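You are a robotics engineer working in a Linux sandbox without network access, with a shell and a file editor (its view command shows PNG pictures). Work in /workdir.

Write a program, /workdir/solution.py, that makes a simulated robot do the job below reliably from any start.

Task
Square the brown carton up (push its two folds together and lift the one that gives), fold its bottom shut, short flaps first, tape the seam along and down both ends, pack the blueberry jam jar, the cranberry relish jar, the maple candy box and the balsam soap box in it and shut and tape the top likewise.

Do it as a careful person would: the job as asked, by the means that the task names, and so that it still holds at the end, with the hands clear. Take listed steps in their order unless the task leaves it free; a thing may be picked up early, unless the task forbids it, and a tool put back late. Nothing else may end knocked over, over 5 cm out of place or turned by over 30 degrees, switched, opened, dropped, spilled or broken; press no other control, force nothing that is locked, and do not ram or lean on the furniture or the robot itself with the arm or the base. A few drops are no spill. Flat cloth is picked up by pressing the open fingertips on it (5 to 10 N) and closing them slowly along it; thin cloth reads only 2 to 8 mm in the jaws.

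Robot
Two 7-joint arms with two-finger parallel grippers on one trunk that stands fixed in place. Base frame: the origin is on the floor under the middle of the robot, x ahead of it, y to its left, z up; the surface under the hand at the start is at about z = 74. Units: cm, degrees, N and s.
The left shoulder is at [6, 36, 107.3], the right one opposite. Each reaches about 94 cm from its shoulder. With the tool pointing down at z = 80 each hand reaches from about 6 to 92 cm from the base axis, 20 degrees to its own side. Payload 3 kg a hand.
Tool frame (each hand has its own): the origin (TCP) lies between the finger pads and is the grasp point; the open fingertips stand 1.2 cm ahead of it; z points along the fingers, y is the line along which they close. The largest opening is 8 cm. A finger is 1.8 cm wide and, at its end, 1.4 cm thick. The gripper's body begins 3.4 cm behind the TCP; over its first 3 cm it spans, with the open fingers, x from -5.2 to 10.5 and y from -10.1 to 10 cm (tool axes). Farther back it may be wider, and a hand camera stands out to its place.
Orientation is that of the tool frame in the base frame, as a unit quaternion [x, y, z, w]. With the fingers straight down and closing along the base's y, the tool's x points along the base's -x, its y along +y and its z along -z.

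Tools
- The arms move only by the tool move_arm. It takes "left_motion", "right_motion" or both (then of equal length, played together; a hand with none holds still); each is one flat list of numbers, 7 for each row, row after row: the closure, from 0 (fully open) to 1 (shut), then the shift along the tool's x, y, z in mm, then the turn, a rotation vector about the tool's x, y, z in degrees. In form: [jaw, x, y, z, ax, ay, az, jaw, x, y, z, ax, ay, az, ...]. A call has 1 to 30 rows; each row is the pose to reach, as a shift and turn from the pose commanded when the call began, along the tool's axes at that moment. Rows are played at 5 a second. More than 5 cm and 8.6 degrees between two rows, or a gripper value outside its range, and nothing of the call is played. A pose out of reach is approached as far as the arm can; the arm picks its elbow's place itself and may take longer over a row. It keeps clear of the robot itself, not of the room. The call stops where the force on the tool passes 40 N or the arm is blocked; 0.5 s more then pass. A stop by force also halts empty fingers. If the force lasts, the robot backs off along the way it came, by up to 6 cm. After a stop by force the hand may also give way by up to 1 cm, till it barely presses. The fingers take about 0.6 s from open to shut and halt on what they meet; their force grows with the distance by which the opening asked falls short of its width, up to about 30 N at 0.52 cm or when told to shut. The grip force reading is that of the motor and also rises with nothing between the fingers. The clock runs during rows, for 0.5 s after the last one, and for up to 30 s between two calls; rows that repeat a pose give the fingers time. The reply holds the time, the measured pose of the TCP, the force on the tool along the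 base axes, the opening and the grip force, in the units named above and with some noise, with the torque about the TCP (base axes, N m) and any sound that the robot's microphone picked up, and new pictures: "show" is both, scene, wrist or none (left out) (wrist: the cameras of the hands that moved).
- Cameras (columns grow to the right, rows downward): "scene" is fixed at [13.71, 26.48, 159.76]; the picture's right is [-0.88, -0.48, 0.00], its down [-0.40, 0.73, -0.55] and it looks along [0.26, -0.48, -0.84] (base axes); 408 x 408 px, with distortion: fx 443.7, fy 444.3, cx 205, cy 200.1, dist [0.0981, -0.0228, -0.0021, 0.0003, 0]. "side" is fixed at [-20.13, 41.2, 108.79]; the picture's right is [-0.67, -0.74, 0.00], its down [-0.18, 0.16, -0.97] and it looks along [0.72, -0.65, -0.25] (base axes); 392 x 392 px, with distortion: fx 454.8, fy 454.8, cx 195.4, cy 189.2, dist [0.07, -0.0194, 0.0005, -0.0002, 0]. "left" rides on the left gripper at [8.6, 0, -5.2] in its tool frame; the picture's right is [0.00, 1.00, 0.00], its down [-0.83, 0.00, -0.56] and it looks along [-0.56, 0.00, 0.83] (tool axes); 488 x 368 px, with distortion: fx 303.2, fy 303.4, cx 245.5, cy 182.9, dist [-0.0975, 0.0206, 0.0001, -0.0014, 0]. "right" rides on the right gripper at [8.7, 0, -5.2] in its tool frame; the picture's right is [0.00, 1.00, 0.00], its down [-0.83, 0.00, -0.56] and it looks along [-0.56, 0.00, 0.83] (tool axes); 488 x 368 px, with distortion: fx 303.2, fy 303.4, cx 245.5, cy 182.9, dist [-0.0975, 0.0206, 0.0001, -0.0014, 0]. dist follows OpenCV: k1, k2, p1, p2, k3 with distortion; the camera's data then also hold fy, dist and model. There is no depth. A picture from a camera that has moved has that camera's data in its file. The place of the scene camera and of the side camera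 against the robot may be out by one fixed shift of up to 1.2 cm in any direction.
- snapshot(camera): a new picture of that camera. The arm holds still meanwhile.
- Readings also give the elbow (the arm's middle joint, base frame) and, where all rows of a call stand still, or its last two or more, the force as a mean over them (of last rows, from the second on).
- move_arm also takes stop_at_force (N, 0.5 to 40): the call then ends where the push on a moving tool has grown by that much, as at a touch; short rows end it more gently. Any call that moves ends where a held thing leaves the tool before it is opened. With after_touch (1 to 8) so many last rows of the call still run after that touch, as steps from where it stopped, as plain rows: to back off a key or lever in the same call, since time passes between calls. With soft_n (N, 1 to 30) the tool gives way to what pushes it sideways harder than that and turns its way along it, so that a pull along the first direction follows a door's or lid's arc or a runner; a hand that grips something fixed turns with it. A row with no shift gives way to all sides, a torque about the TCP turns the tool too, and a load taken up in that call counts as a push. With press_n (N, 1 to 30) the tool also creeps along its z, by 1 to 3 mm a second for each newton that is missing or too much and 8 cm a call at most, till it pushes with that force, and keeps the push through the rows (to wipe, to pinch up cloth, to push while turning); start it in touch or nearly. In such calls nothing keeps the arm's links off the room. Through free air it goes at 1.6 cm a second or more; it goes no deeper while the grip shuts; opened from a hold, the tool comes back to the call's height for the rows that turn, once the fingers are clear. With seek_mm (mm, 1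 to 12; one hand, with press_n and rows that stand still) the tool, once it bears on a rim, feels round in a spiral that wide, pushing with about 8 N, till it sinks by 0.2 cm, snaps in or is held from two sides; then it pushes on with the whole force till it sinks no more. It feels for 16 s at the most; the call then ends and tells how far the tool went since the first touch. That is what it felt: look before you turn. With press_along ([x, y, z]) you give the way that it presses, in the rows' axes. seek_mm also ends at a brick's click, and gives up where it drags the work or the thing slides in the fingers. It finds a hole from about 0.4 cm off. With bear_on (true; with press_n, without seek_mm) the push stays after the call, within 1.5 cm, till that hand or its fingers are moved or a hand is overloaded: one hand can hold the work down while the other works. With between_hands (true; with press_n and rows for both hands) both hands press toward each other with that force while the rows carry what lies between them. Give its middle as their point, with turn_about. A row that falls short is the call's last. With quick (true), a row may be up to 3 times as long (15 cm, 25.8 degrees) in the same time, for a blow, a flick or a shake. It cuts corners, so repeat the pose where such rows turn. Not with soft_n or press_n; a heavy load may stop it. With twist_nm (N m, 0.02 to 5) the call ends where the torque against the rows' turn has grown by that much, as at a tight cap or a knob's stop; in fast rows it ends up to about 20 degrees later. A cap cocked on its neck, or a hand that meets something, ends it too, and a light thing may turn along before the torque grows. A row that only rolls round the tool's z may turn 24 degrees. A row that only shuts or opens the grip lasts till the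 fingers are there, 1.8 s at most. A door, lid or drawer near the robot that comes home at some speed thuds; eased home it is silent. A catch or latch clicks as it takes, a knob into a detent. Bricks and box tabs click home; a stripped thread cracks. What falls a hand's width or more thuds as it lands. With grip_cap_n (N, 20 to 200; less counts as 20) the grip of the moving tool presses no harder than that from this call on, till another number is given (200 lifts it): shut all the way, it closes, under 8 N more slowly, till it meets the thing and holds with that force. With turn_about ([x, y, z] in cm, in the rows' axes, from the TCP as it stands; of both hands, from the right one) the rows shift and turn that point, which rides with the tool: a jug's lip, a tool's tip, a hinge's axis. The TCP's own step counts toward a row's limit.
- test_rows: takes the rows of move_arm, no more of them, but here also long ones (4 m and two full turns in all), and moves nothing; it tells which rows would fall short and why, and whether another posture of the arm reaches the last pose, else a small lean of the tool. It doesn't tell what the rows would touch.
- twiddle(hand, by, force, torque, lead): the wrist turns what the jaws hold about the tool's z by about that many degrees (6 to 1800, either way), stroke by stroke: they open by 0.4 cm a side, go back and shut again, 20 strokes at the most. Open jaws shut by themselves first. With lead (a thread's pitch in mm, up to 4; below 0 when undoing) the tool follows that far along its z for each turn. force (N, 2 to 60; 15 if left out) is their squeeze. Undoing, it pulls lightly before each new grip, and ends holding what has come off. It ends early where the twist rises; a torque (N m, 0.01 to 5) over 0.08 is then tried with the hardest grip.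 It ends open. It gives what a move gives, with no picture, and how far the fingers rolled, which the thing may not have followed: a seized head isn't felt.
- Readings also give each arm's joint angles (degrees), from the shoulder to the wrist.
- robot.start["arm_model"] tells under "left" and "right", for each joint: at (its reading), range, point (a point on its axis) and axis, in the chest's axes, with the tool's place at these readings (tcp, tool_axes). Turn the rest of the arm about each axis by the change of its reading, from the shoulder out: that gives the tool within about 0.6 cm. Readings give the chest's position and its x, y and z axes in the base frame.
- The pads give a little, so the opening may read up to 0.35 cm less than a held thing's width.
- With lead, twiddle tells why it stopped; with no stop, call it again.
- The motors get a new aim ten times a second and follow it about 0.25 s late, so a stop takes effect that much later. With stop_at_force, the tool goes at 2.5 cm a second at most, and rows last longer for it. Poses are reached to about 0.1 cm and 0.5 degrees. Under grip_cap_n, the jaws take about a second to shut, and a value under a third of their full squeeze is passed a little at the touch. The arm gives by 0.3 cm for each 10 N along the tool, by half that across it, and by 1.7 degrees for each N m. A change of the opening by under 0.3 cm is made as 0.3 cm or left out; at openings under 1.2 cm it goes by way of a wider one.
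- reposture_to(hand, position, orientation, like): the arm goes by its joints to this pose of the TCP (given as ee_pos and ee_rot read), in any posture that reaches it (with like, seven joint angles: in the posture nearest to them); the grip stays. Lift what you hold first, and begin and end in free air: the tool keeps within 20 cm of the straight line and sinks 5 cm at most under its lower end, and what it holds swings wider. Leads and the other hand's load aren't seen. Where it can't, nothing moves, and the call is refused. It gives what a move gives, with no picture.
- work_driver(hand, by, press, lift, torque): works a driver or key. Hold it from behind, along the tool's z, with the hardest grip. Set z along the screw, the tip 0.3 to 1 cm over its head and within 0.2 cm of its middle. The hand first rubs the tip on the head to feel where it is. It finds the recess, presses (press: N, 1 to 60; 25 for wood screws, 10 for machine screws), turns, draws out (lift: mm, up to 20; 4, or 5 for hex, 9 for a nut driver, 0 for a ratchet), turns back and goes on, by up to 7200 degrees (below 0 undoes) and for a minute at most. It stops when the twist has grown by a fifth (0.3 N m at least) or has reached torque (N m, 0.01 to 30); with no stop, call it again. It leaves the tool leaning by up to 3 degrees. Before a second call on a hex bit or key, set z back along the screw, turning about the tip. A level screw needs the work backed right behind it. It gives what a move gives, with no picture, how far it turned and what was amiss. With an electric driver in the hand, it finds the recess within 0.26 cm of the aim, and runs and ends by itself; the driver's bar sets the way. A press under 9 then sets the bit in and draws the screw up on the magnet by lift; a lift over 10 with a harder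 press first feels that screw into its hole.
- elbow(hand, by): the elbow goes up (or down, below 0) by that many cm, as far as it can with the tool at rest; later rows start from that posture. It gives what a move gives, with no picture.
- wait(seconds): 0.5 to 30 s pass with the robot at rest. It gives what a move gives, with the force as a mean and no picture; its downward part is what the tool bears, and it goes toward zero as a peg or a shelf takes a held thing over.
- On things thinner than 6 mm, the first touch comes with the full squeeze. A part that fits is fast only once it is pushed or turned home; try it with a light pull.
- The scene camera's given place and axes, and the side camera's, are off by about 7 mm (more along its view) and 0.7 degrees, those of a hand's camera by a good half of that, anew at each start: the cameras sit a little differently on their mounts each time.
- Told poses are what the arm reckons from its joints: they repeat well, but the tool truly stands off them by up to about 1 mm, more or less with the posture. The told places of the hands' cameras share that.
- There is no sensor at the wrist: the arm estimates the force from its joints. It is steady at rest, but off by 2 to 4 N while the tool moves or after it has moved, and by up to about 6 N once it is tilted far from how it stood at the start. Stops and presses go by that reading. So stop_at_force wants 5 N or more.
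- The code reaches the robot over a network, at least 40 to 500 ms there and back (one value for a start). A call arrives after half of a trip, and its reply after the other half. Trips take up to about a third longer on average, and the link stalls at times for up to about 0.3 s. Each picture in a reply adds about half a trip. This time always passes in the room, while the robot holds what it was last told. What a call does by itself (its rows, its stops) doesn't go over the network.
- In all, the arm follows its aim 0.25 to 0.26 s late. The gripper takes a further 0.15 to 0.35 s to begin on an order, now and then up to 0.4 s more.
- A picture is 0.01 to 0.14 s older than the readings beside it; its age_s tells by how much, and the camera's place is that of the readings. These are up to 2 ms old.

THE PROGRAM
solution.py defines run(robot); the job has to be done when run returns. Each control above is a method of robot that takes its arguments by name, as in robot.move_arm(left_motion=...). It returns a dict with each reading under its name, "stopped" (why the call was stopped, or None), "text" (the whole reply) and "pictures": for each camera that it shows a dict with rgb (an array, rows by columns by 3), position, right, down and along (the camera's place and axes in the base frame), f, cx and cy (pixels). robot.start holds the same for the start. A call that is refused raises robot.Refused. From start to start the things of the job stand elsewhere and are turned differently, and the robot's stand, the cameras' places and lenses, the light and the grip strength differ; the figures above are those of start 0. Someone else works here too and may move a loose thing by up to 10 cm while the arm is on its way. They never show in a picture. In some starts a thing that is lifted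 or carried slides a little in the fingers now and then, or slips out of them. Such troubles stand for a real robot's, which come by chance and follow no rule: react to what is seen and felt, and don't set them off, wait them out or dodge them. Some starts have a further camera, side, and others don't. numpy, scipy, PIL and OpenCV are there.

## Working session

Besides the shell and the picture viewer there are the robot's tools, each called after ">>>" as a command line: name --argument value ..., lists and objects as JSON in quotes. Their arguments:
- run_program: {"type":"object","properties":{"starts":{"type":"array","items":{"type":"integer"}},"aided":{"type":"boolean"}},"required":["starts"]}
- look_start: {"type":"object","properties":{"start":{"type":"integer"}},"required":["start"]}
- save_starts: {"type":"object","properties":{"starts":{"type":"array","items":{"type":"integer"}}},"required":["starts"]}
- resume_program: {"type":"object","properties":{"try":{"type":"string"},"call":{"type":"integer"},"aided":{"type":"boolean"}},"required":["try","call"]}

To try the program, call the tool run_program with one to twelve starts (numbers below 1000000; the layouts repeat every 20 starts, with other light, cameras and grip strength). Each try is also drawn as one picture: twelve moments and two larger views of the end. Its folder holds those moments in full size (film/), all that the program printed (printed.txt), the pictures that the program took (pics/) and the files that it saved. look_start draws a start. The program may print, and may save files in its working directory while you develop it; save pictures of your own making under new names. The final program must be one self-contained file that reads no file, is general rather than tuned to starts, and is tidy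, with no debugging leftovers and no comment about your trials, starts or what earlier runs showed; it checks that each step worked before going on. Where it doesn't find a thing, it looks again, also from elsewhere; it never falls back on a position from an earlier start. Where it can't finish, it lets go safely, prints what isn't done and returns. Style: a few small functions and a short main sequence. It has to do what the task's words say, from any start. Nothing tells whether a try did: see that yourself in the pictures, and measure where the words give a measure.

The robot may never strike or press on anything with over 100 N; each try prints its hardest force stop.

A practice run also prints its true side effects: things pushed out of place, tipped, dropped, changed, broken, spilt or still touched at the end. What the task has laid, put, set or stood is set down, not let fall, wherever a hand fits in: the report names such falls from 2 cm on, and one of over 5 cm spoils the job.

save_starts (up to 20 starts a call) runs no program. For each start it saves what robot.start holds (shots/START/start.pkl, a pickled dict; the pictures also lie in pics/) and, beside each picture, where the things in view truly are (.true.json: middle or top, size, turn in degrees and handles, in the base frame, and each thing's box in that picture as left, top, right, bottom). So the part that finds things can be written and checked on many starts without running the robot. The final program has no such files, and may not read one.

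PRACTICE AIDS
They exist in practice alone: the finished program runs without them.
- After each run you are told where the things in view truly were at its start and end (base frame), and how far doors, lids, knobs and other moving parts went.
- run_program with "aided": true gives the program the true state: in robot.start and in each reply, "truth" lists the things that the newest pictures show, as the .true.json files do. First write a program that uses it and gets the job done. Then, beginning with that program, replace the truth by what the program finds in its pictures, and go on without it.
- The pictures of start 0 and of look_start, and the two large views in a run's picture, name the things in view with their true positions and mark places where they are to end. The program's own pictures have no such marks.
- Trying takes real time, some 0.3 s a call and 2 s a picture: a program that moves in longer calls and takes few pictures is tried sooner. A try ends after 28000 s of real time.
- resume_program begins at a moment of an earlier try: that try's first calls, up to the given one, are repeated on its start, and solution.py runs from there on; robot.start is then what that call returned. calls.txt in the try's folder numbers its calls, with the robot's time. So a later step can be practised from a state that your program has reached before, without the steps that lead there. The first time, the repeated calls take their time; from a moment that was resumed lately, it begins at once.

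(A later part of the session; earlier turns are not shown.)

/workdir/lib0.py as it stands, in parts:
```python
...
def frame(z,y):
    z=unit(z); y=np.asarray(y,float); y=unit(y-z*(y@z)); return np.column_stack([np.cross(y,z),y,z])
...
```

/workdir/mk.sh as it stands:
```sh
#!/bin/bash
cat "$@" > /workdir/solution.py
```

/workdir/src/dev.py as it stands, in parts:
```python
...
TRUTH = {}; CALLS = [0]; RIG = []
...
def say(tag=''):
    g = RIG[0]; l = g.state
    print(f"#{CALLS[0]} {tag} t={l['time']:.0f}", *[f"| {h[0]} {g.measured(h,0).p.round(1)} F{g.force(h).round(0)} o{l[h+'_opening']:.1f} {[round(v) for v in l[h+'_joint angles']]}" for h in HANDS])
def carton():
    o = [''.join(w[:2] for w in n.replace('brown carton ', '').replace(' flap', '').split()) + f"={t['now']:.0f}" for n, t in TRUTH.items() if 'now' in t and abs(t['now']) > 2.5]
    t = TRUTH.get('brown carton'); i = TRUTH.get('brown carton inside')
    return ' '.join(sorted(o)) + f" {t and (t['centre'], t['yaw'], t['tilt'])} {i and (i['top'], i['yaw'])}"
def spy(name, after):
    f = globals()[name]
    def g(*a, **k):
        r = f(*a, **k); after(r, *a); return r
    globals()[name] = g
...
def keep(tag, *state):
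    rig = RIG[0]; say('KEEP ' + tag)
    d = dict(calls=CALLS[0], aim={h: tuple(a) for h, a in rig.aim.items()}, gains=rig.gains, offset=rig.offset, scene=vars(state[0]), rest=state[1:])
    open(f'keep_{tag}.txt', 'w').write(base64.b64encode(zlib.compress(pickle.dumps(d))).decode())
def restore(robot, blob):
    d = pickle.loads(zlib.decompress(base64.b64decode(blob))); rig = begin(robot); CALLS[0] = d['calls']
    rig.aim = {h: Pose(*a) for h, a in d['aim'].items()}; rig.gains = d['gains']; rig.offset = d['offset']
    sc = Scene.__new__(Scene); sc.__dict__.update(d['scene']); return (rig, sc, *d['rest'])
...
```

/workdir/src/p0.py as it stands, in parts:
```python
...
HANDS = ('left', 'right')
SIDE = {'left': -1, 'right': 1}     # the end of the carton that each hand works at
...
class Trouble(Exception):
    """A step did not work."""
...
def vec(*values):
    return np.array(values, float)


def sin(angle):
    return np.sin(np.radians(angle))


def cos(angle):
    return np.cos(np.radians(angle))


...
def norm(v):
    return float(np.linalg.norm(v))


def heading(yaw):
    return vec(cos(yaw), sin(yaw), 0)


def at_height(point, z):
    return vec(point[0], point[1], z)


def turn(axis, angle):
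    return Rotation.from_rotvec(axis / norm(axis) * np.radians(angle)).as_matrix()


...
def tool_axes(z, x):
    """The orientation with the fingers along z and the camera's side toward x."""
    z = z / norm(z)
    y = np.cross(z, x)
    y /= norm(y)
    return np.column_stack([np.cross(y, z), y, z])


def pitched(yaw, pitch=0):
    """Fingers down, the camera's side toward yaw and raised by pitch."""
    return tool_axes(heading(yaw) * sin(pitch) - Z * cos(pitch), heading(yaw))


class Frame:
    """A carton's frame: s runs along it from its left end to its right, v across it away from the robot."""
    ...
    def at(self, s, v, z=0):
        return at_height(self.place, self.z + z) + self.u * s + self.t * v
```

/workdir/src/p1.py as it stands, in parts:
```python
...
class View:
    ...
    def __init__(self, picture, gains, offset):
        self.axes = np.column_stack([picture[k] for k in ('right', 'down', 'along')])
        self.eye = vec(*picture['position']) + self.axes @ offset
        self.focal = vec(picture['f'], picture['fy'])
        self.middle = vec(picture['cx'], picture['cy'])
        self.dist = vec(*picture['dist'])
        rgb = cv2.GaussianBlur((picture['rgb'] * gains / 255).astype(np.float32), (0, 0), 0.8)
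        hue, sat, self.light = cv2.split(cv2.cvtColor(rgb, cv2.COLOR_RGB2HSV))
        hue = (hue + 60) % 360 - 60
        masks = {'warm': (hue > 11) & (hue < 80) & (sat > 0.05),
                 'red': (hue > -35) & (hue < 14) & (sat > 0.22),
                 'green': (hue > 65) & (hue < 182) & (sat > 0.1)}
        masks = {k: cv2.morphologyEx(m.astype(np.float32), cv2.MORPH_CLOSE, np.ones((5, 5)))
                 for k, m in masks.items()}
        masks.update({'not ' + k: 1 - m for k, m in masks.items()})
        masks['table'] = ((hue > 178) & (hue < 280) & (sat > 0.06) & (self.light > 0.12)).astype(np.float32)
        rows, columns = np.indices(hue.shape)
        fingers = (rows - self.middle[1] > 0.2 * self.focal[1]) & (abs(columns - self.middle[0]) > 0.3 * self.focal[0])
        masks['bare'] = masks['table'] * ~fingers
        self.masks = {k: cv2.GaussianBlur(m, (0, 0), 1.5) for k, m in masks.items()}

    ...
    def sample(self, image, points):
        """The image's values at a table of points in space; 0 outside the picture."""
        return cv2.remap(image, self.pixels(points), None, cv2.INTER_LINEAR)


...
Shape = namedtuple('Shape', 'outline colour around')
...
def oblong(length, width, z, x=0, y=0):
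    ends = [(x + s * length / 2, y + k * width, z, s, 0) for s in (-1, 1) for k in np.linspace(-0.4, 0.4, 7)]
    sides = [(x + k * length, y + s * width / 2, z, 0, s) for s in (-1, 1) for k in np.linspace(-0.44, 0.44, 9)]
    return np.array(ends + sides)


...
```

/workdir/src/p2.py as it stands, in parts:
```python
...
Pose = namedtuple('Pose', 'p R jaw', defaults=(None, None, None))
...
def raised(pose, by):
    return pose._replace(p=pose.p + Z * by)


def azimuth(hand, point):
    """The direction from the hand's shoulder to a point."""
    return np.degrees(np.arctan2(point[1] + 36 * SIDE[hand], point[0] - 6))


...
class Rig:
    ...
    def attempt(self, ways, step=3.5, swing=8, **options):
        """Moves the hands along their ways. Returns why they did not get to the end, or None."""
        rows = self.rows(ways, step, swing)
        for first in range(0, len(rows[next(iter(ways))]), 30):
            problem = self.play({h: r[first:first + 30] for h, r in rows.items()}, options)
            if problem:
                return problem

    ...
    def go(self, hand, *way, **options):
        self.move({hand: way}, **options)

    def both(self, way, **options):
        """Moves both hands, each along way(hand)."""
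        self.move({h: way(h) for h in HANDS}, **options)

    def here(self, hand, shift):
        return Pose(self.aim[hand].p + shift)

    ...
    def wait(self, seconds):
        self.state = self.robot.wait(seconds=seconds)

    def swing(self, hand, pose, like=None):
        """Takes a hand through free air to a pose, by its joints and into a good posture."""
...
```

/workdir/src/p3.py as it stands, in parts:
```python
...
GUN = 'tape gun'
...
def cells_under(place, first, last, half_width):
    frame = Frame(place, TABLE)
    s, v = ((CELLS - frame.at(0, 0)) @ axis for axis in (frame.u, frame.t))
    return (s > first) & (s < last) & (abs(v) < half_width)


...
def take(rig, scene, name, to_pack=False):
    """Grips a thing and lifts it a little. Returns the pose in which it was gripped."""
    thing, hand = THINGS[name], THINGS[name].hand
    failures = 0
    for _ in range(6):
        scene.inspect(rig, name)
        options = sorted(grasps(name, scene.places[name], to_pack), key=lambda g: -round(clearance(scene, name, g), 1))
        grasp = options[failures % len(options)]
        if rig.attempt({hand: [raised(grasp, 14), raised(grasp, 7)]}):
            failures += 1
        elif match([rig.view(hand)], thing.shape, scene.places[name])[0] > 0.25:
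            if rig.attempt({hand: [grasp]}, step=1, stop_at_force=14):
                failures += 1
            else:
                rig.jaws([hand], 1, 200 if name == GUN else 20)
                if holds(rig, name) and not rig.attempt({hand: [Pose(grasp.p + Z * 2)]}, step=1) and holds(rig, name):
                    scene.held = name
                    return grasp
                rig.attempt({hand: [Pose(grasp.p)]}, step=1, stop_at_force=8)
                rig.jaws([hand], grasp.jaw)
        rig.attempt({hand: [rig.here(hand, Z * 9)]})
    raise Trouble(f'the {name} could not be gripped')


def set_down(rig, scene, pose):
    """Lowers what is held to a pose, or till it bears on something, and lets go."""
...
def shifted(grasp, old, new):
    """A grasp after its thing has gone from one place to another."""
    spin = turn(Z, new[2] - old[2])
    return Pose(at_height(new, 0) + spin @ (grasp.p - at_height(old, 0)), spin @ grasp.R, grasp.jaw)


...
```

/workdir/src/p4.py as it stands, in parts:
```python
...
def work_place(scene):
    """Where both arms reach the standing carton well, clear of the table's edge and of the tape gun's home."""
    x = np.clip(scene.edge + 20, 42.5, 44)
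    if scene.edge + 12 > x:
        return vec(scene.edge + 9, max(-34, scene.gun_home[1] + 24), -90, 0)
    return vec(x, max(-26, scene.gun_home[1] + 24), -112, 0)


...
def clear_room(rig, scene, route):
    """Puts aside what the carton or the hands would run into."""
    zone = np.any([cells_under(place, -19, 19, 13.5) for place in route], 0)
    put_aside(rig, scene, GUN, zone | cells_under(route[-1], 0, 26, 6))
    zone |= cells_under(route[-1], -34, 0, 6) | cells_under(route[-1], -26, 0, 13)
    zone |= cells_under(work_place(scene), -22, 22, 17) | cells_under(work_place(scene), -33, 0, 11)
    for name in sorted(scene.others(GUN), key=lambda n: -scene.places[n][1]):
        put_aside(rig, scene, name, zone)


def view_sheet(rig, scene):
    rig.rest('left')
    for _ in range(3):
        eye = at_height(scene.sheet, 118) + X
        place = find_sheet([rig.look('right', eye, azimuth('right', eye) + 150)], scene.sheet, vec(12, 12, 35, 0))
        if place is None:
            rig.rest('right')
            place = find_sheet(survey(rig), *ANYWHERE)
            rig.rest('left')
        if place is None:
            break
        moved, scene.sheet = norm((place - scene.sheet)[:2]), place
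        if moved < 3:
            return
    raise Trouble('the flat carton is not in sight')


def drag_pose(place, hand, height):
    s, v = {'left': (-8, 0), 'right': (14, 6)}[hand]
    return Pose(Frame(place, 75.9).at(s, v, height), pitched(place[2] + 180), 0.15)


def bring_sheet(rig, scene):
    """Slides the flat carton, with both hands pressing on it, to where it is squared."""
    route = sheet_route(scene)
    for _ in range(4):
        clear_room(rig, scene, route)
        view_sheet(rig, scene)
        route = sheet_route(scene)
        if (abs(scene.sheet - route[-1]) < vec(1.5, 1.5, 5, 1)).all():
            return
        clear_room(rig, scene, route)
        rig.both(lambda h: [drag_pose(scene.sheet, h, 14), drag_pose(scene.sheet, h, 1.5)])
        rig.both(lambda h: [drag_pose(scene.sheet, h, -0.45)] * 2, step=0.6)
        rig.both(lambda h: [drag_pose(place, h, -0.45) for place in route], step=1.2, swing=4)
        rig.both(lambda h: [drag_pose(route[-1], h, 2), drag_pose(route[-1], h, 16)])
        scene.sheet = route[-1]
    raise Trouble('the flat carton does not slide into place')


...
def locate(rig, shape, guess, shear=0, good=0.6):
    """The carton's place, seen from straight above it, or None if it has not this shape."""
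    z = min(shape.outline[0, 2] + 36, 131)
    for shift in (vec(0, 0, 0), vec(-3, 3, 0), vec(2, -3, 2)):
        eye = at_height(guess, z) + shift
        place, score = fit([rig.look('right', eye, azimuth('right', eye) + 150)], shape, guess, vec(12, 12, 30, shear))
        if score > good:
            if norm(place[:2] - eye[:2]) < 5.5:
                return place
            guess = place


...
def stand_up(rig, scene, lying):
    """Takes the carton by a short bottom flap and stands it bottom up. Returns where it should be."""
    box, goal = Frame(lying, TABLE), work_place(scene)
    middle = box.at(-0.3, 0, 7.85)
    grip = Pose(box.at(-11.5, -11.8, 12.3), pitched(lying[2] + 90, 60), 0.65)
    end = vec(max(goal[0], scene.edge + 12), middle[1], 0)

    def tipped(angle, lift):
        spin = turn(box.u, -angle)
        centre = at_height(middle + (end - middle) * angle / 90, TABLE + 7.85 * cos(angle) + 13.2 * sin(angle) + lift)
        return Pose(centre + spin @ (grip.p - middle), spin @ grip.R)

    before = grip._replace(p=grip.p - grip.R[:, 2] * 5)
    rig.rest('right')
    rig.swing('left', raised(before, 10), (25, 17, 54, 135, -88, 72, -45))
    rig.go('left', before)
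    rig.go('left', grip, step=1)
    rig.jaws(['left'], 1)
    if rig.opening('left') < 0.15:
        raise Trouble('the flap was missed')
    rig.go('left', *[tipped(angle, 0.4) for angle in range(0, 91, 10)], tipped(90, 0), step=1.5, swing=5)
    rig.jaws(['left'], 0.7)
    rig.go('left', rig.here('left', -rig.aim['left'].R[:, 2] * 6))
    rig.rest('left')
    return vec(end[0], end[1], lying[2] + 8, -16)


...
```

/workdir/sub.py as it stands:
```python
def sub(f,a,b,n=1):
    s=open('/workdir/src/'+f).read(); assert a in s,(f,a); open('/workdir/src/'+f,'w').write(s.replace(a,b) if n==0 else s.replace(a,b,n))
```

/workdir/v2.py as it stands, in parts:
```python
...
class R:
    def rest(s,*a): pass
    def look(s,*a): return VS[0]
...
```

```bash
cd /workdir && for r in 038 041 043; do echo == $r; cut -c1-330 runs/${r}_start14/printed.txt | sed 's/err \[[^]]*\]//g' | head -14; done; ls runs/035_start14/pics | tail -5; ls runs/034_start14/pics | tail -8; ls runs/036_start14/pics | head -8
```

```text
== 038
 babo=90 bato=1 bawa=91 frbo=90 frto=1 lebo=90 leto=1 lewa=89 rito=1 riwa=89 ([51.0, -29.1, 79.7], -113.0, 90) None
pre t=263.2 | l [ 47.2  -18.39  92.6 ]  0.4 F[-1.2 -0.8  2.1] o7.28 g0.2 | r [ 40.48 -33.98  92.49]  0.2 F[-0.9  0.5 -2.5] o7.19 g0.1 [16, 34, 36, 108, 35, 33, 83] [95, 68, -105, 165, 96, 103, 42]
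90 t=267.5 | l [ 50.51 -10.77  86.79]  0.4 F[-3.9 -1.6  5.5] o7.28 g0.0 | r [ 37.32 -41.65  86.61]  0.2 F[-1.4  3.3  0.9] o7.19 g0.1 [7, 37, 36, 112, 37, 32, 72] [73, 63, -94, 163, 94, 102, 23]
   babo=90 bato=1 bawa=91 frbo=90 frto=1 lebo=90 leto=-88 lewa=89 ribo=90 rito=-89 riwa=89 ([50.9, -29.3, 79.7], -114.0, 90) None
130 t=270.7 | l [ 50.11 -11.75  82.97]  0.3 F[-0.5 -0.2  4.9] o7.28 g0.1 | r [ 37.74 -40.66  82.86]  0.3 F[-1.   1.2  1.5] o7.19 g0.0 [9, 42, 35, 111, 36, 28, 70] [71, 62, -85, 162, 101, 99, 22]
   babo=90 bato=1 bawa=91 frbo=90 frto=1 lebo=90 leto=-130 lewa=89 ribo=90 rito=-131 riwa=89 ([51.0, -29.2, 79.7], -114.0, 90) None
158 t=273.1 | l [ 49.58 -13.08  81.67]  0.3 F[-1.   4.8  2.3] o7.28 g0.1 | r [ 38.29 -39.28  81.56]  0.3 F[-1.4 -2.9 -1. ] o7.19 g0.0 [11, 44, 35, 109, 36, 27, 71] [73, 62, -82, 162, 105, 98, 23]
   babo=90 bato=1 bawa=91 frbo=90 frto=1 lebo=90 leto=-158 lewa=89 ribo=90 rito=-160 riwa=89 ([51.0, -29.2, 79.7], -114.0, 90) None
back t=276.4 | l [ 50.26 -11.3   88.46]  0.4 F[-3.  -0.4  0.8] o7.28 g0.0 | r [ 37.46 -41.19  88.49]  0.3 F[ 0.5 -0.7 -2. ] o7.19 g0.0 [8, 35, 36, 112, 37, 34, 73] [77, 64, -98, 163, 92, 103, 26]
   babo=90 bato=1 bawa=91 frbo=90 frto=1 lebo=90 leto=-86 lewa=89 ribo=90 rito=-87 riwa=89 ([50.9, -29.2, 79.7], -114.0, 90) None
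 t=278.8 | l [ 50.25 -11.26  98.47]  0.3 F[-1.3 -1.4  1.3] o7.28 g0.1 | r [ 37.61 -41.14  98.49]  0.3 F[-0.2 -0.2 -1.3] o7.19 g0.0 [6, 23, 37, 112, 38, 43, 80] [82, 68, -118, 161, 78, 111, 34]
STOP stopped in row 13 (right hand): the force on the tool passed its limit at 55 N (the readings are from after the stop) (hand on the other arm); the commanded pose is now the measured one []
pre t=283.1 | l [ 43.95 -20.49 102.3 ]  0.0 F[ 0.  -0.2  0.2] o7.28 g0.0 | r [ 45.01 -31.53 102.17]  0.0 F[-0.7  0.1 -2.9] o7.19 g0.1 [14, 24, 46, 109, -28, 37, 86] [87, 37, -104, 131, 51, 105, 8]
Traceback (most recent call last):
== 041
 bato=1 bawa=91 frbo=90 frto=1 lebo=90 leto=-86 lewa=89 ribo=90 rito=-87 riwa=89 ([50.9, -29.2, 79.7], -114.0, 90) ([43.9, -26.1, 74.8], -114.0)
pre t=289.1 | l [ 39.8  -22.32  92.99]  0.1 F[ 0.1 -0.4  0.1] o7.28 g0.2 | r [ 47.63 -29.93  92.94]  0.3 F[-1.  -1.  -1.1] o7.19 g0.0 [37, 27, 26, 111, -58, 33, 81] [7, 12, -6, 125, 17, 81, 16]
90 t=293.7 | l [ 32.71 -19.22  87.19]  0.3 F[1.5 0.5 3.8] o7.28 g0.0 | r [ 55.29 -33.22  87.13]  0.2 F[-1.7  0.2  2. ] o7.19 g0.0 [42, 26, 23, 121, -69, 28, 99] [4, 29, -7, 108, 16, 82, 12]
   babo=90 bato=-88 bawa=91 frbo=90 frto=-89 lebo=90 leto=-86 lewa=89 rito=-87 riwa=89 ([50.9, -29.0, 79.7], -113.0, 90) ([43.8, -26.0, 74.8], -113.0)
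160 t=297.2 | l [ 34.89 -20.21  82.07]  0.2 F[-4.   0.7  0.5] o7.28 g0.1 | r [ 52.91 -32.24  81.97]  0.4 F[ 3.4 -4.1 -1.5] o7.19 g0.0 [44, 35, 19, 115, -76, 27, 102] [5, 31, -6, 114, 18, 74, 11]
   babo=90 bato=-162 bawa=91 frbo=90 frto=-159 lebo=90 lewa=89 ribo=90 rito=-87 riwa=89 ([50.9, -29.1, 79.7], -113.0, 90) ([43.9, -26.0, 74.8], -113.0)
back t=300.2 | l [ 33.24 -19.4   88.87]  0.2 F[ 0.5 -2.1  0.2] o7.28 g0.0 | r [ 54.73 -33.01  88.82]  0.2 F[-0.7 -1.1 -2.1] o7.19 g0.1 [41, 24, 24, 121, -66, 29, 95] [4, 26, -7, 109, 16, 83, 13]
   babo=90 bato=-87 bawa=91 frbo=90 frto=-85 lebo=90 leto=-86 lewa=89 rito=-87 riwa=89 ([50.9, -29.0, 79.7], -114.0, 90) ([43.9, -26.0, 74.8], -114.0)
 t=303.8 | l [ 47.94  -5.02 100.07]  0.3 F[-0.7 -1.6  0.4] o7.28 g0.0 | r [ 47.92 -51.98 103.95]  0.4 F[-2.1 -1.2 -3.5] o7.19 g0.1 [16, 12, 30, 115, -7, 54, 49] [-4, -16, -16, 140, -5, 55, -17]
   babo=90 bato=-87 bawa=91 frto=-85 lebo=90 leto=-86 lewa=89 rito=-87 riwa=89 ([50.9, -29.0, 79.7], -114.0, 90) ([43.9, -26.0, 74.8], -114.0)
at t=308.3 | l [63.34  6.12 79.84]  0.3 F[-1.1 -2.1  1.7] o7.99 g0.0 | r [ 48.01 -51.96 103.97]  0.3 F[ 0.2 -1.4 -1.9] o7.19 g0.0 [9, 49, 21, 88, -9, 62, 30] [-4, -15, -16, 140, -5, 55, -17]
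held t=311.7 | l [63.44  6.12 79.93]  0.2 F[-0.1 -1.1  1.9] o5.02 g19.5 | r [ 48.01 -51.96 103.96]  0.3 F[ 0.3 -1.4 -1.9] o7.19 g0.0 [9, 49, 21, 87, -9, 62, 30] [-4, -15, -16, 140, -5, 55, -17]
over t=318.2 | l [ 40.82 -24.91  82.05]  0.2 F[-1.3 -1.1 -2. ] o5.02 g19.4 | r [ 48.01 -51.95 103.97]  0.3 F[-1.3 -1.  -1.9] o7.19 g0.0 [39, 59, 29, 70, -15, 71, 42] [-4, -15, -16, 140, -5, 55, -17]
 babo=90 bato=-87 bawa=91 frbo=90 frto=-85 lebo=90 lewa=89 ribo=90 rito=-87 riwa=89 ([50.9, -29.0, 79.7], -114.0, 90) ([43.9, -26.0, 74.8], -114.0)
== 043
start [9.3, 8.8] [np.float64(2.2), np.float64(0.7)] [('maple', np.float64(6.7)), ('balsa', np.float64(-7.1))]
90 [85.6, 84.9] [np.float64(-0.0), np.float64(3.8)] [('maple', np.float64(6.7)), ('balsa', np.float64(-7.1))]
150 [137.8, 143.5] [np.float64(5.1), np.float64(-2.5)] [('maple', np.float64(6.7)), ('balsa', np.float64(-7.1))]
  rest [69.9, 71.7] [np.float64(1.2), np.float64(0.5)] [('maple', np.float64(6.7)), ('balsa', np.float64(-7.1))]
164 [151.5, 159.0] [np.float64(5.3), np.float64(-2.5)] [('maple', np.float64(6.7)), ('balsa', np.float64(-7.1))]
  rest [79.8, 86.6] [np.float64(0.9), np.float64(1.1)] [('maple', np.float64(6.7)), ('balsa', np.float64(-7.1))]
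164 [152.7, 160.3] [np.float64(6.2), np.float64(-2.0)] [('maple', np.float64(6.7)), ('balsa', np.float64(-7.1))]
  rest [90.9, 97.6] [np.float64(2.3), np.float64(1.6)] [('maple', np.float64(6.7)), ('balsa', np.float64(-7.1))]
172 [160.2, 160.7] [np.float64(7.5), np.float64(-9.7)] [('maple', np.float64(6.8)), ('balsa', np.float64(-6.8))]
  rest [94.0, 160.3] [np.float64(0.9), np.float64(0.9)] [('maple', np.float64(6.8)), ('balsa', np.float64(-6.8))]
180 [160.4, 161.1] [np.float64(20.3), np.float64(-23.3)] [('maple', np.float64(6.9)), ('balsa', np.float64(-6.7))]
  rest [160.3, 160.9] [np.float64(1.1), np.float64(0.3)] [('maple', np.float64(6.9)), ('balsa', np.float64(-6.7))]
107_side.png
111_side.json
111_side.png
116_side.json
116_side.png
112_side.json
112_side.png
113_scene.json
113_scene.png
117_side.json
117_side.png
121_side.json
121_side.png
125_side.json
125_side.png
126_side.json
126_side.png
131_side.json
131_side.png
133_side.json
133_side.png
```

```bash
cd /workdir && cat tools_m.py; python3 tools_m.py tmp/a.png 3 1.2 runs/036_start14/pics/000_*.png $(ls runs/034_start14/pics/*scene.png | tail -1) $(ls runs/035_start14/pics/*side.png | tail -1)
```

```text
import cv2, numpy as np, sys
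def mont(files, out, cols=2, scale=2, labels=None):
    ims=[cv2.imread(f) if isinstance(f,str) else f for f in files]
    ims=[cv2.resize(i,None,fx=scale,fy=scale,interpolation=cv2.INTER_CUBIC if scale>=1 else cv2.INTER_AREA) for i in ims]
    h=max(i.shape[0] for i in ims); w=max(i.shape[1] for i in ims)
    rows=(len(ims)+cols-1)//cols
    M=np.zeros((rows*h,cols*w,3),np.uint8)
    for k,i in enumerate(ims):
        r,c=divmod(k,cols); M[r*h:r*h+i.shape[0],c*w:c*w+i.shape[1]]=i
        if labels: cv2.putText(M,str(labels[k]),(c*w+4,r*h+16),0,0.55,(0,255,255),2)
    cv2.imwrite(out,M)
if __name__=='__main__':
    out=sys.argv[1]; cols=int(sys.argv[2]); sc=float(sys.argv[3]); f=sys.argv[4:]
    mont(f,out,cols,sc,[x.split('/')[-1][:-4] for x in f])[ WARN:0@0.012] global loadsave.cpp:275 findDecoder imread_('runs/036_start14/pics/000_*.png'): can't open/read file: check file path/integrity
Traceback (most recent call last):
  File "/workdir/tools_m.py", line 14, in <module>
    mont(f,out,cols,sc,[x.split('/')[-1][:-4] for x in f])
    ~~~~^^^^^^^^^^^^^^^^^^^^^^^^^^^^^^^^^^^^^^^^^^^^^^^^^^
  File "/workdir/tools_m.py", line 4, in mont
    ims=[cv2.resize(i,None,fx=scale,fy=scale,interpolation=cv2.INTER_CUBIC if scale>=1 else cv2.INTER_AREA) for i in ims]
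         ~~~~~~~~~~^^^^^^^^^^^^^^^^^^^^^^^^^^^^^^^^^^^^^^^^^^^^^^^^^^^^^^^^^^^^^^^^^^^^^^^^^^^^^^^^^^^^^^^^
cv2.error: OpenCV(4.12.0) /io/opencv/modules/imgproc/src/resize.cpp:4208: error: (-215:Assertion failed) !ssize.empty() in function 'resize'
```

View /workdir/tmp/a.png

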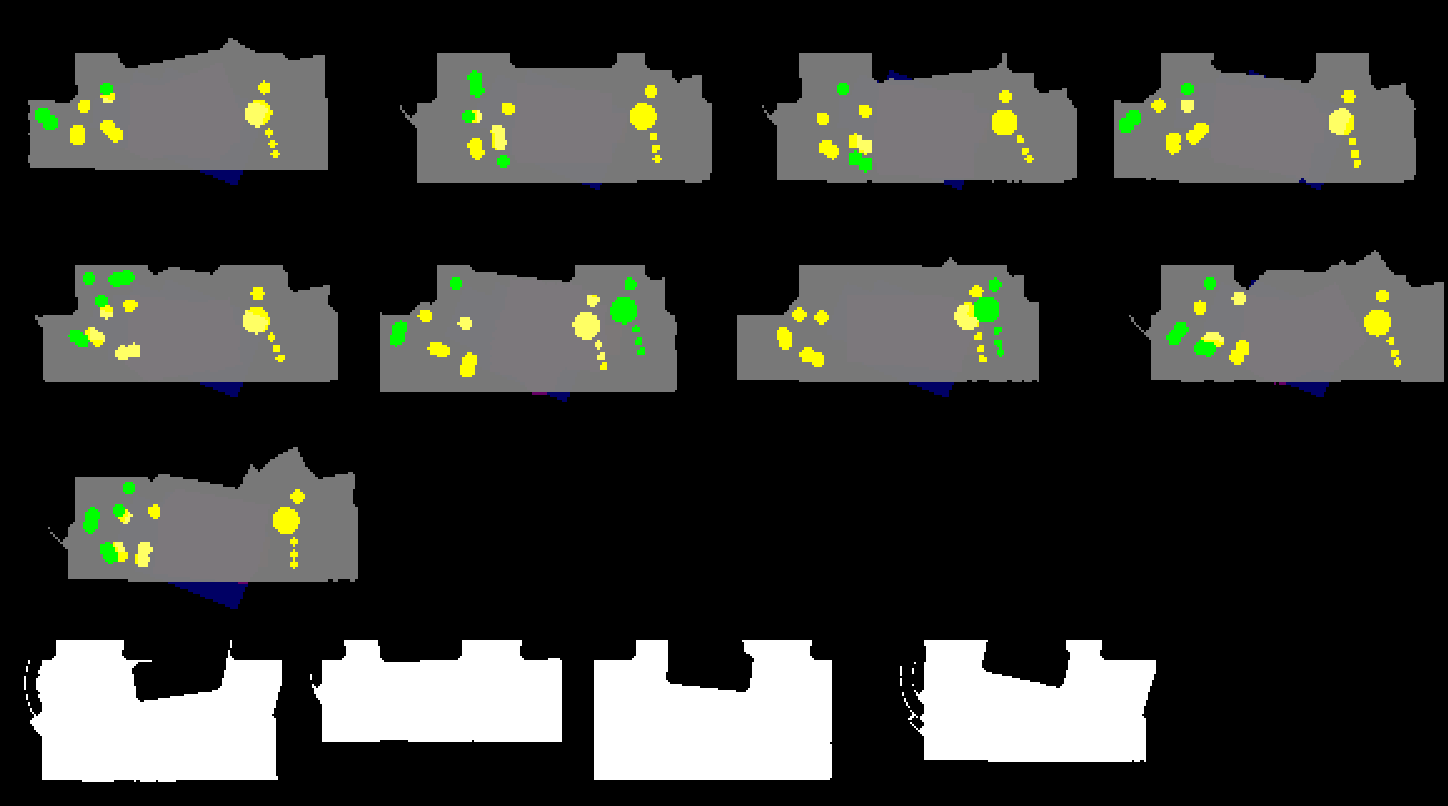

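```bash
cd /workdir && python3 tools_m.py tmp/a.png 3 1.3 $(ls runs/034_start14/pics/*scene.png | tail -1) $(ls runs/034_start14/pics/*side.png | tail -1) $(ls runs/035_start14/pics/*side.png | tail -1)
```

```text
(no output)
```

View /workdir/tmp/a.png

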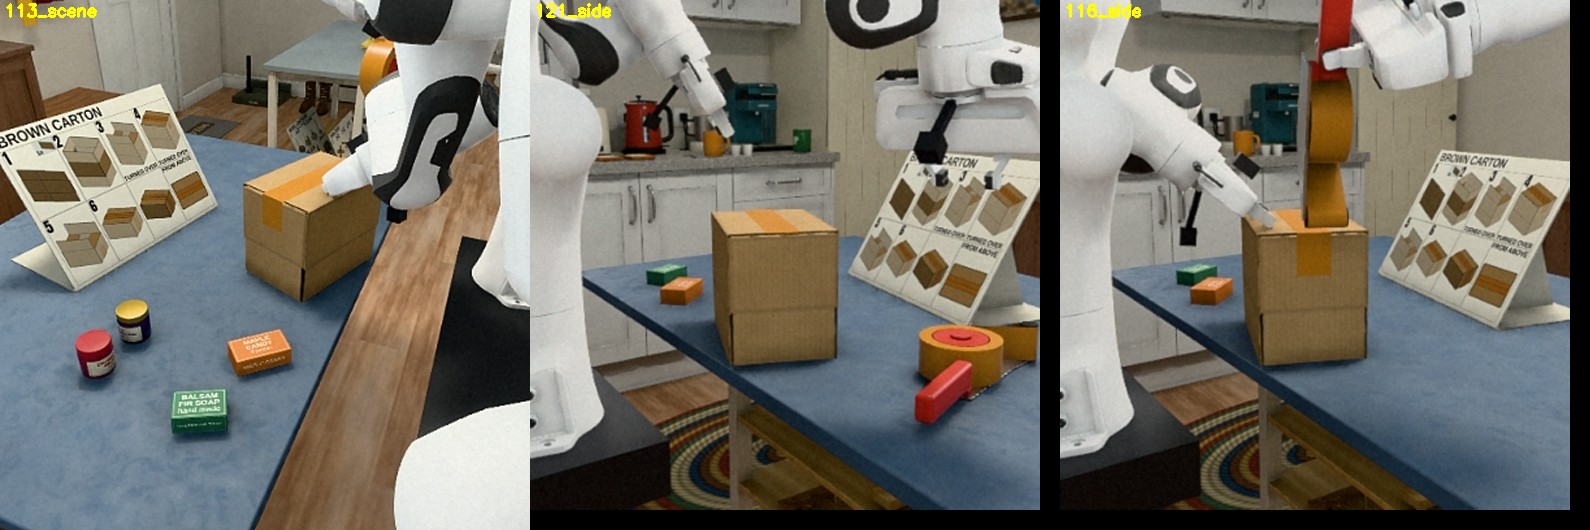

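```bash
cd /workdir && cat sub.py && python3 - <<'EOF'
from sub import sub
# fix 1
sub('p4.py',"""    rig.go('left', rig.here('left', -rig.aim['left'].R[:, 2] * 6))
    rig.rest('left')
    return vec(end""","""    rig.rest('left')
    return vec(end""")
# fix 2
sub('p4.py','''def drag_pose(place, hand, height):
    s, v = {'left': (-8, 0), 'right': (14, 6)}[hand]
    return Pose(Frame(place, 75.9).at(s, v, height), pitched(place[2] + 180), 0.15)
''','''def drag_pose(place, end, hand, height):
    """A hand on the flat carton at a place, such that the hands stand abreast at the end of the slide."""
    yaw = place[2] - end[2] - 80
    return Pose(at_height(place, 75.9 + height) + heading(yaw) * 11 * SIDE[hand], pitched(yaw + 180, 10 * (hand == 'left')), 0.15)
''')
sub('p4.py','''    for _ in range(4):
        clear_room(rig, scene, route)
        view_sheet''','''    for _ in range(6):
        clear_room(rig, scene, route)
        view_sheet''')
sub('p4.py','''        rig.both(lambda h: [drag_pose(scene.sheet, h, 14), drag_pose(scene.sheet, h, 1.5)])
        rig.both(lambda h: [drag_pose(scene.sheet, h, -0.45)] * 2, step=0.6)
        rig.both(lambda h: [drag_pose(place, h, -0.45) for place in route], step=1.2, swing=4)
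        rig.both(lambda h: [drag_pose(route[-1], h, 2), drag_pose(route[-1], h, 16)])
        scene.sheet = route[-1]
''','''        leg = [place for place in route if abs(place[2] - scene.sheet[2]) < 36]
        end = leg[-1]
        rig.rest(*HANDS)
        rig.both(lambda h: [drag_pose(scene.sheet, end, h, 14), drag_pose(scene.sheet, end, h, 1.5)])
        rig.both(lambda h: [drag_pose(scene.sheet, end, h, -0.45)] * 2, step=0.6)
        rig.both(lambda h: [drag_pose(place, end, h, -0.45) for place in leg], step=1.2, swing=4)
        rig.both(lambda h: [drag_pose(end, end, h, 2), drag_pose(end, end, h, 16)])
        scene.sheet = end
''')
# fix 3
sub('p4.py',"eye = at_height(scene.sheet, 118) + X","eye = at_height(scene.sheet, 118) - X * 2")
sub('p4.py','''    for shift in (vec(0, 0, 0), vec(-3, 3, 0), vec(2, -3, 2)):''','''    for shift in (vec(-4.5, 0, 0), vec(-5, 4, 0), vec(0, -3, 2)):''')
sub('p4.py',"if norm(place[:2] - eye[:2]) < 5.5:","if norm((place - guess)[:2]) < 4:")
# fix 4
sub('p4.py',"cells_under(work_place(scene), -22, 22, 17) | cells_under(work_place(scene), -33, 0, 11)","cells_under(work_place(scene), -21, 21, 24) | cells_under(work_place(scene), -29, 0, 16)")
sub('p1.py',"hue, sat, self.light = cv2.split(cv2.cvtColor(rgb, cv2.COLOR_RGB2HSV))\n        hue = (hue + 60) % 360 - 60","hue, sat, light = cv2.split(cv2.cvtColor(rgb, cv2.COLOR_RGB2HSV))\n        hue, self.sat, self.light = (hue + 60) % 360 - 60, sat, light")
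sub('p1.py',"(self.light > 0.12)","(light > 0.12)")
EOF
cat > src/p5.py <<'EOF'

# ---------------------------------------------------------------- folding and taping

BOTTOM_UP, UPRIGHT = 92.65, 85.25       # the height of the upper flaps' hinges


def find_box(rig, guess, z, flaps=0.35, good=0.6):
    """The frame of the carton with its hinges at z, whose flaps reach so far over them."""
    place = locate(rig, Shape(oblong(22.7, 15.7, z + flaps), 'warm', 'not warm'), guess * vec(1, 1, 1, 0), good=good)
    if place is None:
        raise Trouble('the carton is not where it was')
    return Frame(place, z)


def flap_pose(box, hand, long, angle, face, gap=0):
    """Fingers on the outside (face 1) or the inside (face -1) of a flap that leans inward by angle."""
    inward = -SIDE[hand] * (box.t if long else box.u)
    hinge = box.at({'left': 3, 'right': -4}[hand], 7.5 * SIDE[hand]) if long else box.at(11 * SIDE[hand], 0, -0.35)
    lean = {'left': 28, 'right': 40}[hand] if long else 35
    R = tool_axes(inward * sin(lean) - Z * cos(lean), -box.t)
    if hand == 'right' and not long:
        R = turn(box.u, -18) @ R
    along, normal = Z * cos(angle) + inward * sin(angle), face * (Z * sin(angle) - inward * cos(angle))
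    steep = -R[:, 2] @ normal
    if steep > 0:       # the fingertips touch the flap's face
        reach, off = 6.5 - min(2, 3 * steep), vec(0.9, 1.4) @ abs(normal @ R[:, :2])
    else:       # the fingers' sides touch its edge
        reach, off = 6.5, ((0.9 if long else 1.9) - 1.1 * steep) / (-R[:, 2] @ along)
    return Pose(hinge + along * reach + normal * (off + gap + 0.35 * (face > 0)) - R[:, 2] * 1.2, R, 0 if long else 1)


def sweep(rig, box, long, face, angles, step=1, **options):
    """Both hands bend a pair of flaps through these angles. Returns why they stopped short, or None."""
    return rig.attempt({h: [flap_pose(box, h, long, a, face) for a in angles] for h in HANDS}, step=step, **options)


def tuck_pose(box, hand, angle, gap=0):
    """The inner one of the open fingers on a short flap, so that it can follow the flap into the carton."""
    inward = -SIDE[hand] * box.u
    R = turn(box.u, -22 * (hand == 'right')) @ tool_axes(inward * sin(12) - Z * cos(12), -box.t)
    along, normal = Z * cos(angle) + inward * sin(angle), Z * sin(angle) - inward * cos(angle)
    touch = box.at(11 * SIDE[hand], -2, -0.35) + along * (5 if angle < 75 else 3.6) + normal * (0.35 + gap)
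    return Pose(touch - R @ vec(-0.9 * (hand == 'right'), SIDE[hand] * (5.4 if angle < 78 else 4), 1.2), R, 0)


def fold_short(rig, box, dwell):
    """Folds the short flaps in, and holds them well past level for a while so that they stay level."""
    rig.both(lambda h: [raised(tuck_pose(box, h, 0, 1.5), 8), tuck_pose(box, h, 0, 1.5)])
    angles = (0, 15, 30, 45, 60, 77, 79, 90, 105, 120, 135, 150)
    rig.both(lambda h: [tuck_pose(box, h, a) for a in (*angles, {'left': 162, 'right': 155}[h])], step=1)
    rig.wait(dwell)
    rig.both(lambda h: [tuck_pose(box, h, a) for a in (150, 130, 110, 90, 79)], step=1.5)
    rig.both(lambda h: [rig.here(h, Z * 12 + box.u * SIDE[h] * 4)], step=2.5)


def hold_pose(box, z, s=6, v=-0.3, skew=-25):
    """The left fingertips on the long flaps; as given, one on each side of the seam."""
    R = pitched(box.place[2] - 90 + skew, -50)
    return Pose(box.at(s, v, z + 0.35) - R @ vec(0.9, 0, 1.2), R, 0)


def fold_long(rig, box, start):
    """Folds the long flaps from the angle at which they stand, and leaves the left hand on them."""
    def beside(hand, up):
        return raised(flap_pose(box, hand, True, start, 1, 1.2), up)._replace(jaw=0)

    def outside(hand, up):
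        pose = beside(hand, up)
        return pose._replace(p=pose.p + box.t * SIDE[hand] * 2.5 * (start < -45))

    rig.both(lambda h: [beside(h, 0)._replace(p=box.at(13 * SIDE[h], 13 * SIDE[h], 15)), outside(h, 9), outside(h, 0), beside(h, 0)])
    if sweep(rig, box, True, 1, range(start, 41, 10), step=0.8, stop_at_force=15):
        rig.both(lambda h: [rig.here(h, box.t * SIDE[h] * 3), rig.here(h, box.t * SIDE[h] * 3 + Z * 12)])
        return False
    problem = sweep(rig, box, True, 1, (50, 60, 70, 80, 88, 96), step=0.8)
    if problem:
        raise Trouble(problem)
    rig.go('left', rig.here('left', Z * 3), hold_pose(box, 2.5, v=-1), hold_pose(box, -1), step=1, swing=6)
    rig.go('right', rig.here('right', Z * 3 + box.t), rig.here('right', Z * 12 + box.t * 6), step=2)
    return True


def shut(rig, box, long_start):
    """Folds the upper flaps shut, short ones first, and holds them. Returns the carton's frame."""
    for dwell in (16, 28, 28):
        fold_short(rig, box, dwell)
        if fold_long(rig, box, long_start):
            return find_box(rig, box.place, box.z, good=0.4)
        long_start = max(long_start, -30)
    raise Trouble('the long flaps catch on the short ones')


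def gun_pose(box, s, z, slope, v=0):
    """The grip on the gun that has the roller at (s, v, z) and the handle rising toward the right end by slope."""
    ahead, side = -box.u * cos(slope) - Z * sin(slope), Z * cos(slope) - box.u * sin(slope)
    under = np.cross(side, ahead)
    return Pose(box.at(s, v, z + 0.35) - ahead * 18.9 + side * 3.35 + under * 0.3,
                tool_axes(under * cos(16) + ahead * sin(16), -ahead), 1)


def lay_tape(rig, box):
    """Rolls a strip up the left end, along the seam and down the right end, and tears it off."""
    def roll(way, step):
        rig.go('right', *[gun_pose(box, *point) for point in way], step=step, swing=6 if step > 2 else 4)

    roll([(24, 3, 70, 8), (8, 4, 90, 7), (-6, 4, 90, 7), (-16, 3, 100)], 2.5)
    roll([(-15, -5.1, 115), (-13, -5.1, 115)], 1.5)
    roll([(-11.7, -5.1, 115)] * 3, 0.4)
    roll([(-11.8, -4.1, 112), (-11.8, -2.2, 100), (-11.8, -0.6, 90)], 0.6)
    roll([(-11.85, 0, 80), (-11.6, 0.6, 74), (-11.1, 1.1, 70), (-10.8, 1.5, 70), (-10.6, 1.5, 70), (-10.3, 0.95, 70), (-9, 0.95, 76)], 0.45)
    rig.go('left', hold_pose(box, 2), hold_pose(box, 2, 2, -5.8, 0), hold_pose(box, -1, 2, -5.8, 0), step=1.5)
    roll([(0.4, 0.95, 72), (10.9, 0.92, 68)], 0.8)
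    roll([(11.4, 1, 68), (12.3, 0.9, 68), (12.9, 0.4, 68), (12.9, -0.3, 66), (11.5, -0.8, 62), (11.4, -0.8, 32)], 0.75)
    roll([(10.6, -0.6, 28), (10, -0.4, 25), (10, -4.5, 25)], 0.5)
    roll([(15, -4.5, 25), (20, -4, 35)], 0.8)
    roll([(24, 3, 70, 8)], 2.1)


def tape_contrast(rig, box):
    """How much more saturated than the card beside it the tape's track is, down each end and along the seam."""
    contrasts = []
    for end in (-1, 0, 1):
        hand = 'left' if end < 0 else 'right'
        eye = box.at(24 * end, 0, 24)
        view = rig.look(hand, eye, azimuth(hand, eye) + 150)
        track = [(11.35 * end, z) for z in (-1, -2, -3)] if end else [(s, 0.35) for s in range(-10, 11, 2)]
        sat = view.sample(view.sat, np.array([[box.at(s, v, z) for v in (-4.5, -1, 1, 4.5)] for s, z in track]))
        contrasts += list(sat[:, 1:3].min(1) - sat[:, ::3].mean(1))
        if end < 0:
            rig.rest('left')
    return np.array(contrasts)


def tape(rig, scene, box, last):
    """Tapes the flaps that the left hand holds, and lays the gun down again."""
    grasp = take(rig, scene, GUN)
    rig.go('right', Pose(grasp.p + Z * 15), step=1.5)
    DEV('lifted', rig, scene, box)
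    rig.go('right', Pose(grasp.p + Z * 26), step=2.5)
    lay_tape(rig, box)
    rig.go('left', hold_pose(box, 4, 2, -5.8, 0), hold_pose(box, 12, -10, -6, 0), step=2)
    home = scene.gun_home if last else scene.places[GUN]
    goal = shifted(grasp, scene.places[GUN], home)
    rig.go('right', raised(goal, 26)._replace(jaw=1), step=2.5, swing=6)
    set_down(rig, scene, goal)
    scene.places[GUN] = home
    rig.rest(*HANDS)
    print(tape_contrast(rig, find_box(rig, box.place, box.z)))

EOF
cat > src/p6.py <<'EOF'

# ---------------------------------------------------------------- turning the carton over and packing it

CLAMP_POSTURE = {'left': (-10, 56, 56, 111, 46, 30, -126), 'right': (54, 45, -80, 158, 94, 109, -168)}
# The goods in their order, each with the side or the end of the carton that it goes to.
GOODS = {'blueberry jam jar': -1, 'cranberry relish jar': 1, 'maple candy box': 1, 'balsam soap box': -1}


def clamp_pose(box, hand, roll, tilt, z, gap):
    """A level hand against an end wall, rolled about the carton's length."""
    inward, camera = -SIDE[hand] * box.u, turn(box.u, -roll) @ -Z
    R = tool_axes(inward * cos(tilt) + camera * sin(tilt), camera)
    edge = -0.9 * np.sign(tilt)
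    return Pose(at_height(box.place, z) - inward * (11.35 + gap) + camera * edge - R @ vec(edge, 0, 1.2), R, 0.2)


def turn_over(rig, box):
    """Rolls the carton onto its taped bottom between the two hands. Returns its frame."""
    def follow(way, **options):
        rig.both(lambda h: [clamp_pose(box, h, *point) for point in way], **options)

    rig.rest(*HANDS)
    for h in HANDS:
        rig.swing(h, clamp_pose(box, h, 0, 25, 100, 7), CLAMP_POSTURE[h])
    follow([(0, 25, 100, 7), (0, 9, 84.8, 2)], step=2)
    follow([(0, 9, 84.8, -0.6)] * 2, step=0.5)
    DEV('clamped', rig)
    follow([(0, 6, 91, -0.6)], step=1)
    follow([(roll, 6 - roll / 15, 91, -0.6) for roll in range(10, 181, 10)], swing=6)
    DEV('rolled', rig)
    follow([(180, -9, 83.2, -0.6)], step=1)
    follow([(180, -9, 82, -0.6), (180, -9, 82, 0.6), (180, -9, 83, 2.5)], step=0.5)
    follow([(180, -25, 100, 7)], step=2.5)
    rig.rest(*HANDS)
    return find_box(rig, box.place, UPRIGHT, flaps=7.5)


def open_top(rig, box):
    """Bends the four top flaps out till they stay about level, so that a hand can dip into the carton."""
    for long in (False, True):
        def inside(hand, up):
            return raised(flap_pose(box, hand, long, 0, -1, 1.2), up)

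        rig.both(lambda h: [inside(h, 0)._replace(p=box.at(15 * SIDE[h], 9 * SIDE[h] * long, 14))])
        rig.both(lambda h: [Pose(box.at(2 * SIDE[h], 7 * SIDE[h], 11))] * long + [inside(h, 3.5), inside(h, 0)])
        problem = sweep(rig, box, long, -1, range(0, -161, -10)) or sweep(rig, box, long, -1, range(-160, -69, 10), step=1.5)
        if problem:
            raise Trouble(problem)
        rig.both(lambda h: [rig.here(h, Z * 10)])
        DEV('opened', rig)
    rig.rest(*HANDS)


def packed_pose(box, name):
    """Where the hand lets go of one of the goods: the jars stand in the middle, the boxes lie at the ends."""
    side = GOODS[name]
    if 'jar' in name:
        return Pose(box.at(0, 3.3 * side, -5.2), pitched(box.place[2] + 90 * side, 18), 0.15)
    return Pose(box.at(5.7 * side, 2.3, -3.95), turn(box.t, -15 * side) @ pitched(box.place[2] - 90), 0.28)


def pack(rig, scene, box, name):
    grasp, goal = take(rig, scene, name, to_pack=True), packed_pose(box, name)
    rig.go('left', Pose(at_height(grasp.p, 95)), Pose(at_height((grasp.p + goal.p) / 2, 95), pitched(80, 18)),
           Pose(at_height(goal.p, 95), goal.R), step=2.5)
    set_down(rig, scene, goal)
    del scene.places[name]
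    rig.go('left', Pose(vec(48, -5, 100), pitched(80, 18)))


def raise_short(rig, box):
    """Brings the short flaps from level back to upright."""
    def under(hand, out, up):
        pose = flap_pose(box, hand, False, -90, 1, 0.5)
        return pose._replace(p=pose.p + box.u * SIDE[hand] * out + Z * up)

    rig.rest(*HANDS)
    rig.both(lambda h: [under(h, 3, 12), under(h, 3, 0), under(h, 0, 0)])
    problem = sweep(rig, box, False, 1, range(-90, 41, 10)) or sweep(rig, box, False, 1, range(40, -21, -10), step=1.5)
    if problem:
        raise Trouble(problem)
    rig.both(lambda h: [rig.here(h, Z * 6)])

EOF
cat >> src/dev.py <<'EOF'
def DEV(tag, rig, *a):
    if tag == 'lifted': rig.view('right')
    rig.robot.snapshot(camera='scene'); say(tag); print('   ', carton())
for n in ('fold_short', 'fold_long', 'raise_short'):
    spy(n, lambda r, rig, *a, n=n: DEV(n + str(r), rig))
spy('pack', lambda r, rig, sc, box, n: (rig.robot.snapshot(camera='scene'), print('packed', n, TRUTH[n]['centre'], TRUTH[n].get('tilt'))))
EOF
cat > src/t2.py <<EOF
BLOB = '$(cat runs/045_start23/keep_true.txt)'
def run(robot):
    rig, scene, place = restore(robot, BLOB)
    try:
        box = shut(rig, Frame(place, BOTTOM_UP), 0); keep('shut1', scene, box.place)
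        tape(rig, scene, box, False); keep('taped1', scene, box.place)
        box = turn_over(rig, find_box(rig, box.place, box.z)); keep('turned', scene, box.place)
        open_top(rig, box); keep('opened', scene, box.place)
        for name in GOODS: pack(rig, scene, box, name)
        keep('packed', scene, box.place)
        raise_short(rig, box)
        box = shut(rig, box, -90); keep('shut2', scene, box.place)
        tape(rig, scene, box, True)
    except Trouble:
        print(traceback.format_exc()[-900:]); say('END')
EOF
./mk.sh src/p[0-6].py src/dev.py src/t2.py && python3 -c "import solution"
```

```text
def sub(f,a,b,n=1):
    s=open('/workdir/src/'+f).read(); assert a in s,(f,a); open('/workdir/src/'+f,'w').write(s.replace(a,b) if n==0 else s.replace(a,b,n))
```

```bash
cd /workdir && python3 - <<'EOF'
from sub import sub
sub('p5.py',"        long_start = max(long_start, -30)\n","")
EOF
./mk.sh src/p[0-6].py src/dev.py src/t2.py && python3 -c "import solution"; ls runs/045_start23; tail -2 runs/045_start23/calls.txt | cut -c1-200
```

```text
calls.txt
film
film.png
free.png
keep_lying.txt
keep_scene.txt
keep_stood.txt
keep_true.txt
pics
printed.txt
solution.py
89 206.6 s move_arm
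90 206.8 s snapshot
```

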